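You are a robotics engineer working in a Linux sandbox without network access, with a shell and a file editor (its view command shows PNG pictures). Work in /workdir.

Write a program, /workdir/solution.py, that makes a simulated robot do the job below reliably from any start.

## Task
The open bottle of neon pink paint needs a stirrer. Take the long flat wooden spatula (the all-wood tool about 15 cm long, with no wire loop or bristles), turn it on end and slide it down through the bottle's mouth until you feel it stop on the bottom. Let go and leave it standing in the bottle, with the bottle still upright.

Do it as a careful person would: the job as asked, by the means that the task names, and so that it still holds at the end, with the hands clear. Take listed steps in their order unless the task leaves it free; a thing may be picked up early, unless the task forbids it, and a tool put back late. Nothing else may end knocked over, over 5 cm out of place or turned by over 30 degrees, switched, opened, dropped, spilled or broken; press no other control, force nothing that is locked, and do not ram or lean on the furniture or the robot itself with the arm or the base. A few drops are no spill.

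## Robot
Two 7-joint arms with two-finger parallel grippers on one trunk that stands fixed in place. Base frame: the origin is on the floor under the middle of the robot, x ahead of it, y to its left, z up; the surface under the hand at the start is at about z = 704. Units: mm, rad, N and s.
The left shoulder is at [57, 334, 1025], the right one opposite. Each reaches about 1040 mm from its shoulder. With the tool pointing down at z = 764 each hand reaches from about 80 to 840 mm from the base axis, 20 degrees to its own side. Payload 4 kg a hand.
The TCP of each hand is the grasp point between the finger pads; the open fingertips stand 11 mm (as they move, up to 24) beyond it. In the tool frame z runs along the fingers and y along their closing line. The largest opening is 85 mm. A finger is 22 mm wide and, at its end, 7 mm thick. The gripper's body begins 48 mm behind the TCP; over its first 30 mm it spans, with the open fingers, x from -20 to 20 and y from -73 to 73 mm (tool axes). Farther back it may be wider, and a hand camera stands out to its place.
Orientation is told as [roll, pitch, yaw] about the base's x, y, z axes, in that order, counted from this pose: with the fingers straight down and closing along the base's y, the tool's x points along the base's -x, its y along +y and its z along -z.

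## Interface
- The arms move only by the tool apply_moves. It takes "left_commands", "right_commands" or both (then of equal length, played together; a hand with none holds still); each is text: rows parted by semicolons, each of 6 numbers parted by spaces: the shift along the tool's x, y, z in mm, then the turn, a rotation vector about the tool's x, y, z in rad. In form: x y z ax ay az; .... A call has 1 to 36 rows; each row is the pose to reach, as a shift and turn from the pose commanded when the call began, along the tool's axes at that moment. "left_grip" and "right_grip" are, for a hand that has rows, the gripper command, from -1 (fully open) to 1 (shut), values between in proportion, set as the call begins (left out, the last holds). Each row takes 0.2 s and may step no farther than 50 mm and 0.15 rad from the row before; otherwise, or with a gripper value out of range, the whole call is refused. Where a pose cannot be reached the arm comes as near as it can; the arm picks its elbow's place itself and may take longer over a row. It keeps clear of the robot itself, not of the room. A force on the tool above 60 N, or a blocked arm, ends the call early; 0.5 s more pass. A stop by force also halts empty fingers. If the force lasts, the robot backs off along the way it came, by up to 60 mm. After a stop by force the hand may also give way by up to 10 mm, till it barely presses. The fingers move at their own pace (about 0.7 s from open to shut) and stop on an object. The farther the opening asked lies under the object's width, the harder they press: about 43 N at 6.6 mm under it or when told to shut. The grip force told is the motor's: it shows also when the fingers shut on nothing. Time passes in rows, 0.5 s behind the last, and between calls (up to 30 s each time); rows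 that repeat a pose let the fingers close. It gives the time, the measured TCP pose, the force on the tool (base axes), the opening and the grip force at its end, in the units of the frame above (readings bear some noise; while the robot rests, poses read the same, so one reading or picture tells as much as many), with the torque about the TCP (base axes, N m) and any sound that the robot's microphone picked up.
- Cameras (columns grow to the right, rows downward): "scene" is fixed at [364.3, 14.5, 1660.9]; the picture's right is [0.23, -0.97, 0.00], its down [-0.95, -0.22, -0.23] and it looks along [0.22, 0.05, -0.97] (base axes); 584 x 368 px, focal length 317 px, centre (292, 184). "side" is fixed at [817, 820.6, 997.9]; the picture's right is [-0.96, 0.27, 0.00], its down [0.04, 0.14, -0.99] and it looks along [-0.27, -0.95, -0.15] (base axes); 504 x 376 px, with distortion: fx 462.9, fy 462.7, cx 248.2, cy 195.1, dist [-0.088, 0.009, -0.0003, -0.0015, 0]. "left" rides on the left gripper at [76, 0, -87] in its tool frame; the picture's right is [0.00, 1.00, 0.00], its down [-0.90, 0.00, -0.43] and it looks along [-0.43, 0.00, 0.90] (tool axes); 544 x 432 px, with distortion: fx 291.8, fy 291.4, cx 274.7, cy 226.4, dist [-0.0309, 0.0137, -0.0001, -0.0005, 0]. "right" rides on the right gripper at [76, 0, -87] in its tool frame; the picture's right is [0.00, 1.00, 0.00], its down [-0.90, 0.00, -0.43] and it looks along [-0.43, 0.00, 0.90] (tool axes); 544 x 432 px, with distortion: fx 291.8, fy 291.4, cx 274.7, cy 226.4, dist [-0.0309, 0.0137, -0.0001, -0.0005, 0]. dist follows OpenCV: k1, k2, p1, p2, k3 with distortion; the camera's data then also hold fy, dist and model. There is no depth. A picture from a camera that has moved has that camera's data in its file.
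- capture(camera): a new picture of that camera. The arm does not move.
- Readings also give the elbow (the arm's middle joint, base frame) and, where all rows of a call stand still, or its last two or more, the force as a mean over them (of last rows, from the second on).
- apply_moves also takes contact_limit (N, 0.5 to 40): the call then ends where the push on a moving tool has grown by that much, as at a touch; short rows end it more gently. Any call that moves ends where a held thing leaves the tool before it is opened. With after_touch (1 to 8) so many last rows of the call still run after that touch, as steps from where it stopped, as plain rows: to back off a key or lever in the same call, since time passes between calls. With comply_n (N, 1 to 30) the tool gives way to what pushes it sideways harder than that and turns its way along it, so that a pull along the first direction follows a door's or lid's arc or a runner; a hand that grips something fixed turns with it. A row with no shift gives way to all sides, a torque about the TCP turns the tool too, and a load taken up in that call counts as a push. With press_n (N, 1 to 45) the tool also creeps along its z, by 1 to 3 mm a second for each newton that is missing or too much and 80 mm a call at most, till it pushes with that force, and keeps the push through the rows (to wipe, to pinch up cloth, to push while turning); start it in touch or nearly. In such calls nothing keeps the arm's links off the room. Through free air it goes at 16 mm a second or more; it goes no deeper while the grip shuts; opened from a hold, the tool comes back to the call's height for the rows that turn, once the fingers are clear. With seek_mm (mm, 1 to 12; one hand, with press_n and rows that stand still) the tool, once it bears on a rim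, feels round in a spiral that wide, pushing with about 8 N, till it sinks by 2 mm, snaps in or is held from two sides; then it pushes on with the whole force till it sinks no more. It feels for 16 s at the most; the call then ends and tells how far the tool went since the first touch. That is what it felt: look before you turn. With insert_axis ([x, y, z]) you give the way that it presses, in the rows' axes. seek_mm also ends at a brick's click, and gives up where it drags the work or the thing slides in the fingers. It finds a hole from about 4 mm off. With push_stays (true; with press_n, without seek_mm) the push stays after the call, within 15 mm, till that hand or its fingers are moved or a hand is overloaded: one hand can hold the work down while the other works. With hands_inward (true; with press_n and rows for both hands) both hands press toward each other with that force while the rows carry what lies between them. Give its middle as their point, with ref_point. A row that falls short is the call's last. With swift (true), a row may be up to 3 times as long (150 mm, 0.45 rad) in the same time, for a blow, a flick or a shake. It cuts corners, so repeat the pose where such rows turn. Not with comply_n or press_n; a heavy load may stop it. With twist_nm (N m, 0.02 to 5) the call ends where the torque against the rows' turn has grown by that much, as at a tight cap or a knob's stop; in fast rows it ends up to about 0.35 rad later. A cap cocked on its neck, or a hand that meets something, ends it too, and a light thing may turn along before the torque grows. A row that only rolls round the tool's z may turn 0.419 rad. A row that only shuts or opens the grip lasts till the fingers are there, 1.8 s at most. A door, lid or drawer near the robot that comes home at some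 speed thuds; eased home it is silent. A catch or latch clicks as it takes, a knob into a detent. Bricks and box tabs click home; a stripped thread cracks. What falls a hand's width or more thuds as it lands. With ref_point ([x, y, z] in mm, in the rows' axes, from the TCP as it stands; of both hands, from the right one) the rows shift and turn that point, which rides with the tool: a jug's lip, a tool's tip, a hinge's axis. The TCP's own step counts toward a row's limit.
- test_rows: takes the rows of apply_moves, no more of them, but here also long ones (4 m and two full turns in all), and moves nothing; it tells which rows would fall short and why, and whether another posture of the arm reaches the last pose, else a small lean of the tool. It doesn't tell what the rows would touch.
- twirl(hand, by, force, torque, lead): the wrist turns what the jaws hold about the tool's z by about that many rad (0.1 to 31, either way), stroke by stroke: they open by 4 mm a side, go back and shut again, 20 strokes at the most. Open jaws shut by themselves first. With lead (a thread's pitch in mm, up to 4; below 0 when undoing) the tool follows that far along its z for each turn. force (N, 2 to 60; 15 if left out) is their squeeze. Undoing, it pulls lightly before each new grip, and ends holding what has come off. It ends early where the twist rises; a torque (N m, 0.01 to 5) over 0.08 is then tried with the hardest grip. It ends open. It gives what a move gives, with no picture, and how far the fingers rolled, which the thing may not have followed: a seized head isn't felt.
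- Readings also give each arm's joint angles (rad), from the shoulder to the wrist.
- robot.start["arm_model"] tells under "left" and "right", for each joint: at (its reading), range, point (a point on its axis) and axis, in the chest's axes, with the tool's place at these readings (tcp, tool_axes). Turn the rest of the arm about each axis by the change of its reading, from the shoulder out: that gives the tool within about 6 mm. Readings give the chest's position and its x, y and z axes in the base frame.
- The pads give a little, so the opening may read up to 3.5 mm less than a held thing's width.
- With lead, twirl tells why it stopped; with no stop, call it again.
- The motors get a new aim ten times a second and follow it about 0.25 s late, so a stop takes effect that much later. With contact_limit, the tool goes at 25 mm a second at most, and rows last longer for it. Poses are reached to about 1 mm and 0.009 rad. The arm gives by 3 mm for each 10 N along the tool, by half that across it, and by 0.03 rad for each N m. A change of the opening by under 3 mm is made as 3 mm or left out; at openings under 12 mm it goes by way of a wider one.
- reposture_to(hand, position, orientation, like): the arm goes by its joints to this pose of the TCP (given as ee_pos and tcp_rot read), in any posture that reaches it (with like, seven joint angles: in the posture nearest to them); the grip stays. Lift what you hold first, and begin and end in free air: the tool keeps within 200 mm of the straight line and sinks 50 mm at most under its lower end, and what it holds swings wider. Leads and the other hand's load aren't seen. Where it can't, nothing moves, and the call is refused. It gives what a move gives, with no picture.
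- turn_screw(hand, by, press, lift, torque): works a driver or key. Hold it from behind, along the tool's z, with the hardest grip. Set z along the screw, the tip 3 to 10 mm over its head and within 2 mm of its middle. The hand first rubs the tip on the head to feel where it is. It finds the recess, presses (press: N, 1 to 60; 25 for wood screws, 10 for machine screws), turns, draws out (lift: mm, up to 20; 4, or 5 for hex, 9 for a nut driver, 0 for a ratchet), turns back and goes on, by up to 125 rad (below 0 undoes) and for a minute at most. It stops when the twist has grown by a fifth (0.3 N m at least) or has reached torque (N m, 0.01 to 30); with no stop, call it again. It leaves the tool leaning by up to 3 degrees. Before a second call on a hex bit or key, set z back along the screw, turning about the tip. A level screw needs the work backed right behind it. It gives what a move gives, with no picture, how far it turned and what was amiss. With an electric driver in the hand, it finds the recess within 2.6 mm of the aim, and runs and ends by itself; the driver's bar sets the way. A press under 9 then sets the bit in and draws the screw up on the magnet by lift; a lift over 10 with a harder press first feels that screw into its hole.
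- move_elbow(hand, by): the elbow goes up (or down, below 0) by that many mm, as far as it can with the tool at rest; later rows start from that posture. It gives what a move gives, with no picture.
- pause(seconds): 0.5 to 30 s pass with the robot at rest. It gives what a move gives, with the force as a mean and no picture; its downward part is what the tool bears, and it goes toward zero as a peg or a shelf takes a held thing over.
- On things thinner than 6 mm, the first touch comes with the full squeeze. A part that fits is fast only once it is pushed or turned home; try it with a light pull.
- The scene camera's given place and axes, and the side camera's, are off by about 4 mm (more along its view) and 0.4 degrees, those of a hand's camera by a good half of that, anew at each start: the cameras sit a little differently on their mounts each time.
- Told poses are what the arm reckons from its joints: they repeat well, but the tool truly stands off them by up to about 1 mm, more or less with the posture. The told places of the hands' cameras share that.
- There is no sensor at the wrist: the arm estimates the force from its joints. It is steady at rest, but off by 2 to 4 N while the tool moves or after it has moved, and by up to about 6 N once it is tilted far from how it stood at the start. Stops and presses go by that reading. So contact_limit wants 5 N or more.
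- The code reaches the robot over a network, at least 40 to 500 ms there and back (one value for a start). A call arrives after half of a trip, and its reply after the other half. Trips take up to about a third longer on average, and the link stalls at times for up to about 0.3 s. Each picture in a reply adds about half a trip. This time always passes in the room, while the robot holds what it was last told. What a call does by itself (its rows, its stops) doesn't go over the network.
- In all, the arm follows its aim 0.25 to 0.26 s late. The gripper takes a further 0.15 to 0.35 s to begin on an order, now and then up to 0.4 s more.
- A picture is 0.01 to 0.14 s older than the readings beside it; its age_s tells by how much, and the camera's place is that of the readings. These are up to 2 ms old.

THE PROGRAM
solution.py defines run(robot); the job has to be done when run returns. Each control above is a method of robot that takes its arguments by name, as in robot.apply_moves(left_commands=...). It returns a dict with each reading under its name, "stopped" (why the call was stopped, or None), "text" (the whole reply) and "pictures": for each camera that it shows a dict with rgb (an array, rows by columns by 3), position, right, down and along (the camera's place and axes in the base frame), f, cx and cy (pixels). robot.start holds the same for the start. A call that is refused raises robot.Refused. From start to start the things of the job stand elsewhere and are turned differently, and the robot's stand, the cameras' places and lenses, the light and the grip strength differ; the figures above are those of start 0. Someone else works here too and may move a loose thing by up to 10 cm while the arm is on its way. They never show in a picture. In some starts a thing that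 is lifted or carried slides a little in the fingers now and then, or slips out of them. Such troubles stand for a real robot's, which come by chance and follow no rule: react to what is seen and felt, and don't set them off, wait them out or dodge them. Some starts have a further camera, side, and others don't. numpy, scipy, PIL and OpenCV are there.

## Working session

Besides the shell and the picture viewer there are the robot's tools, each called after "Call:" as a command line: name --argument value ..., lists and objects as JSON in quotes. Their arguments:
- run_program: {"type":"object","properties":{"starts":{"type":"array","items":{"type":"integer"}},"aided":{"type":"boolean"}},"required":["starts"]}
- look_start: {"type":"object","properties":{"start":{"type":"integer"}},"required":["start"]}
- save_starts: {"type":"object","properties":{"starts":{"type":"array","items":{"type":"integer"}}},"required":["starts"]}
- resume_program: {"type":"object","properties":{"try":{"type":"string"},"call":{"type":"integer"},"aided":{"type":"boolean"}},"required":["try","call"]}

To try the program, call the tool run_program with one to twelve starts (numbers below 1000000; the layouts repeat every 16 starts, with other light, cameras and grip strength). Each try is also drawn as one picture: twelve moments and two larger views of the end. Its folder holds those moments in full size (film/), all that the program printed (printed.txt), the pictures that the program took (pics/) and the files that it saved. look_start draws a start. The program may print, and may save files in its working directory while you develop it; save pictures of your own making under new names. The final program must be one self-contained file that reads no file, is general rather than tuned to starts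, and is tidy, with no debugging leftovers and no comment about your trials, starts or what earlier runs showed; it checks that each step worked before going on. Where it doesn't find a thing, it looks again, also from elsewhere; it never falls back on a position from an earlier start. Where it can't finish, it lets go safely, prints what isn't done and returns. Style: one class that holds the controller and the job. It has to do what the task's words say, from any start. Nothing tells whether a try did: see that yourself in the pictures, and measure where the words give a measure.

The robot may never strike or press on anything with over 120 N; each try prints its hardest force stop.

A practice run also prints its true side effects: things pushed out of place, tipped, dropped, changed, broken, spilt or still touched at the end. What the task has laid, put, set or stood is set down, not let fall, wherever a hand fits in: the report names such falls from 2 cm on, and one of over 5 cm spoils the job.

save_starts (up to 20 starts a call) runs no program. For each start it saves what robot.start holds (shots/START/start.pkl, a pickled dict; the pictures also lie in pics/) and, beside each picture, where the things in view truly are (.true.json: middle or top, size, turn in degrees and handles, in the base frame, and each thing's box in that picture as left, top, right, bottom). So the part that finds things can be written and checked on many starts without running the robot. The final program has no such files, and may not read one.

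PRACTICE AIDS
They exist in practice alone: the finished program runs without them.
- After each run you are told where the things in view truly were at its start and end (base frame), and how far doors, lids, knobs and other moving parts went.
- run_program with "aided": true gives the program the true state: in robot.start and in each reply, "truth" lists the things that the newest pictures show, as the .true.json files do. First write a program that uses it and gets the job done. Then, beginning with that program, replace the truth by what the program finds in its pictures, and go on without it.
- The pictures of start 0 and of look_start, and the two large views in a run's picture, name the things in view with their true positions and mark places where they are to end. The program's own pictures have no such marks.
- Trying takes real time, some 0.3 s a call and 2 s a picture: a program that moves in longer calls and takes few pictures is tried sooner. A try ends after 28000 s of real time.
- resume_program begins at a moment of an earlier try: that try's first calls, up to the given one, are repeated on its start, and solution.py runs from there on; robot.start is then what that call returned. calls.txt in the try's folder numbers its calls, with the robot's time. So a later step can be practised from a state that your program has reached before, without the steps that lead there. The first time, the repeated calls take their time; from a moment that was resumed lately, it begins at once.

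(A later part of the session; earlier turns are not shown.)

Call:
run_program --starts '[0,3,6,13]'

```text
start 0: the program ran to its end; ended at 77 s after 39 calls; force stops 0; side effects: none; picture: runs/007_start0/film.png
truly, at the start (base frame, mm): wooden modelling spatula middle [854.0, 115.0, 783.0], turned -129.0 degrees; pink paint top [465.0, 72.0, 708.0], turned -159.0 degrees; neon pink paint bottle middle [465.0, 72.0, 766.0], turned -159.0 degrees; blue paint tube middle [690.0, -306.0, 813.0], turned -98.0 degrees; dry clay scrap middle [760.0, 373.0, 773.0], turned -155.0 degrees; neon pink paint cap middle [450.0, -230.0, 715.0], turned -90.0 degrees; dry clay scrap middle [760.0, 391.0, 777.0], turned 135.0 degrees; dry clay scrap middle [775.0, 355.0, 772.0], turned -115.0 degrees; dry clay scrap middle [768.0, 365.0, 762.0], turned -148.0 degrees; dry clay scrap middle [763.0, 386.0, 762.0], turned 163.0 degrees; white tissue ball middle [695.0, -242.0, 770.0], turned -90.0 degrees; dry clay scrap middle [766.0, 399.0, 769.0], turned 132.0 degrees; neon yellow paint cap middle [722.0, -367.0, 854.0], turned -90.0 degrees; dry clay scrap middle [789.0, 352.0, 778.0], turned -14.0 degrees; dry clay scrap middle [783.0, 401.0, 777.0], turned 108.0 degrees; dry clay scrap middle [786.0, 383.0, 774.0], turned -61.0 degrees
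truly, at the end (base frame, mm): wooden modelling spatula middle [470.0, 67.0, 782.0], turned -37.0 degrees; pink paint top [465.0, 72.0, 708.0], turned -159.0 degrees; crimson paint cap middle [690.0, -443.0, 894.0], turned -90.0 degrees; neon pink paint cap middle [450.0, -230.0, 715.0], turned -90.0 degrees; crimson paint bottle middle [690.0, -443.0, 821.0], turned -90.0 degrees; neon yellow paint cap middle [722.0, -367.0, 854.0], turned -90.0 degrees; blue paint tube middle [690.0, -306.0, 813.0], turned -98.0 degrees; fixative spray button middle [762.0, -444.0, 902.0], slid to -0.0 (shut 0.0, open 3.0); brown jar lid middle [634.0, -643.0, 772.0], turned -90.0 degrees; neon yellow paint bottle middle [722.0, -367.0, 800.0], turned -90.0 degrees; blue tube's cap middle [690.0, -306.0, 752.0], turned -98.0 degrees; brown slip jar middle [634.0, -643.0, 740.0], turned -90.0 degrees; fixative spray middle [762.0, -444.0, 814.0], turned -98.0 degrees
truly, parts that move: fixative spray button slides from 0 (shut) to 3 (open) mm: -0 at the start, -0 to -0 on the way, -0 at the end; turntable plate turns from 0 (shut) to 360 (open) degrees: -0 at the start, -0 to 0.8 on the way, 0.4 at the end; mist bottle button slides from 0 (shut) to 6 (open) mm: -0 at the start, -0 to -0 on the way, -0 at the end
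33.7 780.2] F [-0.7, 0.0, 0.1] open 36.4 0.1 q [0.267, 1.152, -0.452, 1.225, -0.194, 0.009, 0.738]  
   t 39.1 right corner [760.2 133.8 780.5] F [-0.5, -0.1, 0.2] open 12.0 42.3 q [0.265, 1.152, -0.452, 1.225, -0.194, 0.007, 0.738]  
   t 40.8 right corner [759.8 134.4 810.7] F [0.0, 2.4, 1.0] open 12.0 42.9 q [0.279, 1.093, -0.424, 1.227, -0.208, 0.054, 0.712]  
   held 0.642 pitch, yaw deg [-1.  -0.4] aside 0.0
   t 49.2 right corner [446.9  18.6 998.5] F [-0.9, -0.8, 1.8] open 12.0 42.9 q [0.405, 0.216, -0.005, 2.014, -0.972, 0.613, -1.592]  
   held 0.727 pitch, yaw deg [1.5 0.2] aside 0.5
   bottle [(0.9, array([463.5,  66.8, 704. ]))]
   t 51.6 right corner [466.2  71.2 980.6] F [1.3, 0.3, 0.0] open 12.0 42.6 q [0.538, 0.328, 0.003, 1.89, -0.874, 0.543, -1.778]  
   held 0.712 pitch, yaw deg [1.6 0.3] aside -0.1
   bottle [(0.94, array([464.6,  71.2, 704. ]))]
   t 53.5 right corner [466.6  75.3 976.4] F [-1.1, -1.3, 2.2] open 12.0 42.6 q [0.553, 0.337, 0.005, 1.887, -0.864, 0.527, -1.794]  
   t 56.5 right corner [467.   76.2 947.1] F [-3.2, 1.7, 2.0] open 12.0 43.1 q [0.504, 0.391, -0.056, 1.925, -0.967, 0.461, -1.658]  
   held 0.691 pitch, yaw deg [1.9 0.5] aside 0.3
   bottle [(0.89, array([463.9,  68.5, 704. ]))]
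   t 61.6 right corner [465.4  72.5 859.7] F [-1.2, -0.3, 0.9] open 12.0 42.5 q [0.297, 0.592, -0.339, 2.014, -1.414, 0.225, -1.1]  
   t 64.8 right corner [466.5  72.9 852.5] F [-0.1, -1.2, 3.7] open 12.0 42.9 q [0.272, 0.614, -0.379, 2.019, -1.513, 0.188, -0.993] stopped in row 11 (right hand): the force on the tool changed by as much as was asked; the commanded pose now lies on the row's line, as far along as the tool got 
stopped in row 11 (right hand): the force on the tool changed by as much as was asked; the commanded pose now lies on the row's line, as far along as the tool got
   tip [463.7  70.5 713.2] True
   t 67.7 right corner [466.5  73.  852.5] F [-0.1, -1.1, 2.8] open 21.6 0.0 q [0.272, 0.614, -0.38, 2.019, -1.513, 0.19, -0.993]  
   t 69.2 right corner [466.1  72.3 864. ] F [-1.8, 0.1, -0.1] open 21.6 0.0 q [0.304, 0.578, -0.332, 2.016, -1.395, 0.225, -1.131]  
   t 71.4 right corner [447.1  20.7 935.6] F [1.0, 1.5, 3.0] open 21.6 0.0 q [0.33, 0.335, -0.141, 2.072, -1.07, 0.456, -1.459]  
   bottle [(0.93, array([463.8,  68.5, 704. ]))]
   mouth 0.278
   t 76.6 right corner [ 380.7 -436.9 1003.9] F [-0.8, 1.0, 0.7] open 21.6 0.0 q [0.098, 0.068, 0.468, 1.859, -0.033, 1.218, -2.758]  
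The spatula stands in the bottle.

start 3: the program ran to its end; ended at 26 s after 14 calls; force stops 0; side effects: none; picture: runs/007_start3/film.png
truly, at the start (base frame, mm): wooden modelling spatula middle [819.0, 263.0, 783.0], turned 42.0 degrees; pink paint top [478.0, 46.0, 708.0], turned 9.0 degrees; neon pink paint bottle middle [478.0, 46.0, 766.0], turned 9.0 degrees; neon pink paint cap middle [400.0, -180.0, 715.0], turned -90.0 degrees; dry clay scrap middle [710.0, 424.0, 773.0], turned -155.0 degrees; dry clay scrap middle [710.0, 441.0, 777.0], turned 135.0 degrees; dry clay scrap middle [725.0, 405.0, 772.0], turned -115.0 degrees; dry clay scrap middle [739.0, 402.0, 778.0], turned -14.0 degrees; dry clay scrap middle [718.0, 415.0, 762.0], turned -148.0 degrees; dry clay scrap middle [712.0, 436.0, 762.0], turned 163.0 degrees; white tissue ball middle [645.0, -192.0, 770.0], turned -90.0 degrees; dry clay scrap middle [716.0, 449.0, 769.0], turned 132.0 degrees; flat wooden stick middle [751.0, 429.0, 788.0], turned 22.0 degrees; dry clay scrap middle [738.0, 405.0, 762.0], turned -90.0 degrees; dry clay scrap middle [736.0, 433.0, 774.0], turned -61.0 degrees; dry clay scrap middle [732.0, 452.0, 777.0], turned 108.0 degrees
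truly, at the end (base frame, mm): wooden modelling spatula middle [766.0, 237.0, 783.0], turned 42.0 degrees; pink paint top [478.0, 46.0, 708.0], turned 9.0 degrees; turntable plate middle [778.0, 197.0, 772.0], turned to 0.0 degrees (shut 0.0, open 360.0); turntable middle [778.0, 197.0, 743.0], turned -90.0 degrees; craft mat middle [852.0, 202.0, 721.0], turned -82.0 degrees; wire loop tool middle [781.0, 23.0, 724.0], turned 173.0 degrees; dry clay scrap middle [739.0, 402.0, 778.0], turned -14.0 degrees; dry clay scrap middle [725.0, 405.0, 772.0], turned -115.0 degrees; dry clay scrap middle [752.0, 403.0, 771.0], turned -58.0 degrees; round yellow sponge middle [740.0, -28.0, 728.0]; dry clay scrap middle [738.0, 405.0, 762.0], turned -90.0 degrees; dry clay scrap middle [718.0, 415.0, 762.0], turned -148.0 degrees; dry clay scrap middle [758.0, 415.0, 762.0], turned -39.0 degrees; dry clay scrap middle [710.0, 424.0, 773.0], turned -155.0 degrees; flat wooden stick middle [751.0, 429.0, 788.0], turned 22.0 degrees; dry clay scrap middle [766.0, 423.0, 773.0], turned 1.0 degrees
truly, parts that move: fixative spray button slides from 0 (shut) to 3 (open) mm: -0 at the start, -0 to -0 on the way, -0 at the end; turntable plate turns from 0 (shut) to 360 (open) degrees: -0 at the start, -0 to -0 on the way, 0 at the end
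   t 2.6 left corner [ 380.   434.8 1004.5] F [1.7, -0.6, -0.6] open 85.3 0.0 q [0.826, 0.127, 1.304, 1.873, -0.129, 1.236, -2.621]  
   t 6.5 right corner [ 380.3 -436.4 1004.8] F [-1.4, 1.4, 0.1] open 85.3 0.1 q [-1.443, 0.346, -1.428, 1.817, 0.354, 1.286, 3.065]  
   bottle [(0.87, array([472.8,  45.3, 704. ]))]
   plate [775. 195. 780.]
   stick 0.04 [815.4 260.4 786. ]
   stick 0.019 [772.3  29.4 786. ]
   stick 0.017 [960.2 289.1 786. ]
   t 15.4 left corner [700.9 165.4 851.8] F [1.1, -4.0, 1.4] open 85.3 0.0 q [1.026, 0.998, 0.761, 1.457, 0.386, 0.625, -1.62]  
   t 17.8 left corner [701.  165.3 851.8] F [1.1, -4.0, 1.2] open 36.4 0.0 q [1.026, 0.998, 0.761, 1.457, 0.386, 0.625, -1.62]  
   stick 0.049 [821.1 265.9 786. ]
   stick 0.015 [860.  297.7 786. ]
   stick 0.015 [963.9 281.2 786. ]
   lying [(0.515, array([816.9, 262.1, 791.4]), 41.6), (0.55, array([813.2, 258.6, 791.7]), -138.5)]
   grasp ('left', False, 45, np.float64(0.8726646259971648))
   t 21.1 left corner [790.2 237.7 799.6] F [-0.9, -4.5, 1.6] open 36.4 0.0 q [0.771, 1.148, 0.705, 1.253, 0.356, 0.565, -1.541]  
   stick 0.031 [777.6 246.5 791.7]
   lying [(0.342, array([773. , 244.5, 782.1]), 42.9), (0.321, array([784.9, 255.4, 781.9]), -136.9)]
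   t 23.8 left corner [727.4 183.3 858.2] F [1.4, -2.9, 1.5] open 36.4 0.1 q [0.953, 1.011, 0.747, 1.381, 0.365, 0.654, -1.571]  
Starting over: the spatula does not stay in its place

start 6: the program ran to its end; ended at 29 s after 19 calls; force stops 0; side effects: none; picture: runs/007_start6/film.png
truly, at the start (base frame, mm): wooden modelling spatula middle [936.0, 87.0, 783.0], turned 32.0 degrees; pink paint top [653.0, -11.0, 708.0], turned 174.0 degrees; neon pink paint cap middle [500.0, -280.0, 715.0], turned -90.0 degrees; dry clay scrap middle [810.0, 341.0, 777.0], turned 135.0 degrees; dry clay scrap middle [810.0, 324.0, 773.0], turned -155.0 degrees; blue paint tube middle [740.0, -356.0, 813.0], turned -98.0 degrees; neon pink paint bottle middle [653.0, -11.0, 766.0], turned 174.0 degrees; white tissue ball middle [745.0, -292.0, 770.0], turned -90.0 degrees; dry clay scrap middle [812.0, 336.0, 762.0], turned 163.0 degrees; dry clay scrap middle [816.0, 349.0, 769.0], turned 132.0 degrees; dry clay scrap middle [825.0, 305.0, 772.0], turned -115.0 degrees; dry clay scrap middle [818.0, 315.0, 762.0], turned -148.0 degrees; dry clay scrap middle [832.0, 352.0, 777.0], turned 108.0 degrees; dry clay scrap middle [839.0, 302.0, 778.0], turned -14.0 degrees; dry clay scrap middle [836.0, 333.0, 774.0], turned -61.0 degrees; flat wooden stick middle [851.0, 329.0, 788.0], turned 22.0 degrees
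truly, at the end (base frame, mm): wooden modelling spatula middle [932.0, 85.0, 783.0], turned 32.0 degrees; pink paint top [653.0, -11.0, 708.0], turned 174.0 degrees; turntable plate middle [878.0, 97.0, 772.0], turned to 2.2 degrees (shut 0.0, open 360.0); turntable middle [878.0, 97.0, 743.0], turned -90.0 degrees; craft mat middle [952.0, 102.0, 721.0], turned -82.0 degrees; wire loop tool middle [881.0, -77.0, 724.0], turned 173.0 degrees; wooden paintbrush middle [1071.0, 121.0, 798.0], turned -113.0 degrees; dark blue paintbrush middle [1078.0, 109.0, 804.0], turned -115.0 degrees; long blue paintbrush middle [1084.0, 106.0, 808.0], turned -114.0 degrees; pointed modelling tool middle [1057.0, 110.0, 727.0], turned -69.0 degrees; short blue paintbrush middle [1080.0, 127.0, 780.0], turned -114.0 degrees; blue round paintbrush middle [1092.0, 110.0, 801.0], turned -113.0 degrees; wooden rib middle [1032.0, 191.0, 724.0], turned -27.0 degrees; water mist bottle middle [1044.0, -59.0, 740.0], turned -8.0 degrees; short modelling tool middle [966.0, -104.0, 724.0], turned -178.0 degrees; dry clay pellet middle [1074.0, 2.0, 726.0], turned -90.0 degrees
truly, parts that move: turntable plate turns from 0 (shut) to 360 (open) degrees: -0 at the start, -0 to 2.3 on the way, 2.2 at the end; mist bottle button slides from 0 (shut) to 6 (open) mm: -0 at the start, -0 to -0 on the way, -0 at the end
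   t 2.2 left corner [ 379.2  435.3 1004.2] F [0.4, -1.3, -0.5] open 85.2 0.1 q [-1.457, 0.403, -1.51, 1.824, 0.417, 1.309, 2.983]  
   t 4.8 right corner [ 380.  -435.5 1004.9] F [0.9, 0.8, -0.2] open 85.2 0.1 q [-1.438, 0.337, -1.421, 1.82, 0.351, 1.283, 3.067]  
   bottle [(0.87, array([652.5, -13. , 704. ]))]
   plate [880.  95. 780.]
   stick 0.037 [942.2  90.3 786. ]
   stick 0.019 [1074.   145.2  786. ]
   stick 0.019 [892.9 -74.8 786. ]
   t 12.7 right corner [815.9  11.4 849.7] F [-1.2, 2.0, -0.4] open 85.2 0.1 q [0.236, 0.967, -0.251, 1.297, -0.037, 0.044, 0.305]  
   t 15.1 right corner [815.5  11.6 849.7] F [-1.2, 1.4, -1.0] open 36.5 0.1 q [0.236, 0.967, -0.251, 1.299, -0.037, 0.044, 0.305]  
   stick 0.046 [937.8  89.9 786. ]
   stick 0.021 [995.6 132.5 786. ]
   stick 0.019 [1061.8  180.8  786. ]
   lying [(0.479, array([935.4,  87.2, 787.8]), 32.6), (0.519, array([931.6,  84.9, 787.1]), -147.4)]
   grasp ('right', False, 45, np.float64(0.8726646259971648))
   t 17.9 right corner [906.5  67.9 796.3] F [-0.5, -1.0, -2.5] open 36.5 0.1 q [0.33, 1.288, -0.206, 0.712, -0.031, 0.291, 0.298]  
   stick 0.048 [938.4  89.2 787.1]
   stick 0.021 [998.3 133.  787.1]
   lying [(0.564, array([941.9,  91.2, 780.9]), 32.8), (0.617, array([936.2,  87.7, 783.2]), -147.3)]
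   t 19.3 right corner [911.2  72.4 785.5] F [-0.3, -0.1, -2.9] open 36.5 0.1 q [0.339, 1.326, -0.202, 0.653, -0.031, 0.314, 0.297]  
   t 23.0 right corner [911.6  71.9 777.4] F [-0.3, 0.4, -0.5] open 36.5 0.0 q [0.333, 1.339, -0.216, 0.66, -0.031, 0.291, 0.311] stopped in row 15 (right hand): the force on the tool changed by as much as was asked; the commanded pose now lies on the row's line, as far along as the tool got 
stopped in row 15 (right hand): the force on the tool changed by as much as was asked; the commanded pose now lies on the row's line, as far along as the tool got
   t 23.9 right corner [911.4  72.2 778. ] F [0.1, 0.6, -1.2] open 36.5 0.0 q [0.333, 1.337, -0.215, 0.66, -0.031, 0.291, 0.309]  
   t 26.1 right corner [911.6  72.1 778.3] F [0.2, 0.5, -1.1] open 13.2 32.4 q [0.333, 1.337, -0.215, 0.66, -0.031, 0.291, 0.309]  
   t 27.5 right corner [911.4  72.1 808.8] F [-0.5, 0.8, -2.1] open 13.2 0.0 q [0.337, 1.292, -0.204, 0.663, -0.031, 0.333, 0.293]  
   held 0.596 pitch, yaw deg [16.8  0.2] aside 0.1
Starting over: there is no place to lay the spatula down

start 13: the program ran to its end; ended at 19 s after 14 calls; force stops 0; side effects: none; picture: runs/007_start13/film.png
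truly, at the start (base frame, mm): wooden modelling spatula middle [818.0, 130.0, 783.0], turned 73.0 degrees; pink paint top [407.0, 32.0, 708.0], turned 66.0 degrees; neon pink paint bottle middle [407.0, 32.0, 766.0], turned 66.0 degrees; neon pink paint cap middle [500.0, -280.0, 715.0], turned -90.0 degrees; dry clay scrap middle [810.0, 341.0, 777.0], turned 135.0 degrees; dry clay scrap middle [810.0, 324.0, 773.0], turned -155.0 degrees; dry clay scrap middle [816.0, 349.0, 769.0], turned 132.0 degrees; dry clay scrap middle [812.0, 336.0, 762.0], turned 163.0 degrees; dry clay scrap middle [818.0, 315.0, 762.0], turned -148.0 degrees; dry clay scrap middle [825.0, 305.0, 772.0], turned -115.0 degrees; dry clay scrap middle [832.0, 352.0, 777.0], turned 108.0 degrees; dry clay scrap middle [827.0, 353.0, 762.0], turned 109.0 degrees; dry clay scrap middle [836.0, 333.0, 774.0], turned -61.0 degrees; dry clay scrap middle [839.0, 302.0, 778.0], turned -14.0 degrees; flat wooden stick middle [851.0, 329.0, 788.0], turned 22.0 degrees; dry clay scrap middle [839.0, 359.0, 768.0], turned 86.0 degrees
truly, at the end (base frame, mm): wooden modelling spatula middle [891.0, 80.0, 783.0], turned 64.0 degrees; pink paint top [407.0, 32.0, 708.0], turned 66.0 degrees; turntable plate middle [878.0, 97.0, 772.0], turned to 0.0 degrees (shut 0.0, open 360.0); turntable middle [878.0, 97.0, 743.0], turned -90.0 degrees; wire loop tool middle [881.0, -77.0, 724.0], turned 173.0 degrees; round yellow sponge middle [840.0, -128.0, 728.0]; lime pencil middle [815.0, -210.0, 803.0], turned 0.0 degrees; pink modelling pick middle [904.0, -152.0, 724.0], turned -92.0 degrees; craft mat middle [952.0, 102.0, 721.0], turned -82.0 degrees; short modelling tool middle [966.0, -104.0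, 724.0], turned -178.0 degrees; glue cap middle [848.0, -268.0, 825.0], turned -90.0 degrees; black pastel box middle [798.0, -263.0, 770.0], turned -78.0 degrees; small glue bottle middle [848.0, -268.0, 782.0], turned -90.0 degrees; short strip of wrapping film middle [943.0, -188.0, 722.0]; mist pump collar middle [1040.0, -69.0, 740.0], turned -8.0 degrees; water mist bottle middle [1044.0, -59.0, 740.0], turned -8.0 degrees
truly, parts that move: turntable plate turns from 0 (shut) to 360 (open) degrees: -0 at the start, -0 to -0 on the way, 0 at the end
   t 2.0 left corner [ 379.5  435.  1003.4] F [1.4, 0.5, 0.6] open 85.2 0.0 q [-1.447, 0.503, -1.611, 1.824, 0.513, 1.363, 2.859]  
   t 5.2 right corner [ 380.  -435.3 1004.7] F [0.7, 1.3, -0.8] open 85.2 0.1 q [-1.447, 0.344, -1.429, 1.82, 0.353, 1.283, 3.067]  
   bottle [(0.9, array([405.1,  35.1, 704. ]))]
   plate [875. 100. 780.]
   stick 0.034 [820.4 143.1 786. ]
   stick 0.019 [891.6 -58.2 786. ]
   t 11.5 right corner [773.5   0.6 847.3] F [2.0, -2.1, -0.3] open 85.2 0.0 q [-0.131, 1.199, -0.759, 0.986, -0.147, 0.696, 1.288]  
   t 13.7 right corner [773.6   0.4 847.4] F [1.9, -2.2, -0.3] open 36.7 0.0 q [-0.131, 1.199, -0.759, 0.988, -0.147, 0.696, 1.288]  
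   stick 0.044 [821.4 138.7 786. ]
   lying [(0.437, array([818.1, 129.2, 791.5]), 73.1), (0.477, array([816.2, 123.1, 792.8]), -106.9)]
   grasp ('right', False, 45, np.float64(0.8726646259971648))
   t 16.3 right corner [807.   95.  801.6] F [0.7, -1.0, -1.1] open 36.7 0.1 q [0.105, 1.389, -0.712, 0.606, -0.127, 0.792, 1.244]  
   stick 0.025 [896.1  99.8 792.8]
   lying [(0.344, array([888.8,  84. , 792.9]), 63.8), (0.36, array([872.7,  68.4, 809. ]), -115.8)]
   t 18.3 right corner [782.4  13.5 859.5] F [0.5, -1.5, -0.9] open 36.7 0.1 q [-0.093, 1.211, -0.754, 0.901, -0.141, 0.756, 1.283]  
Starting over: the spatula does not stay in its place
```

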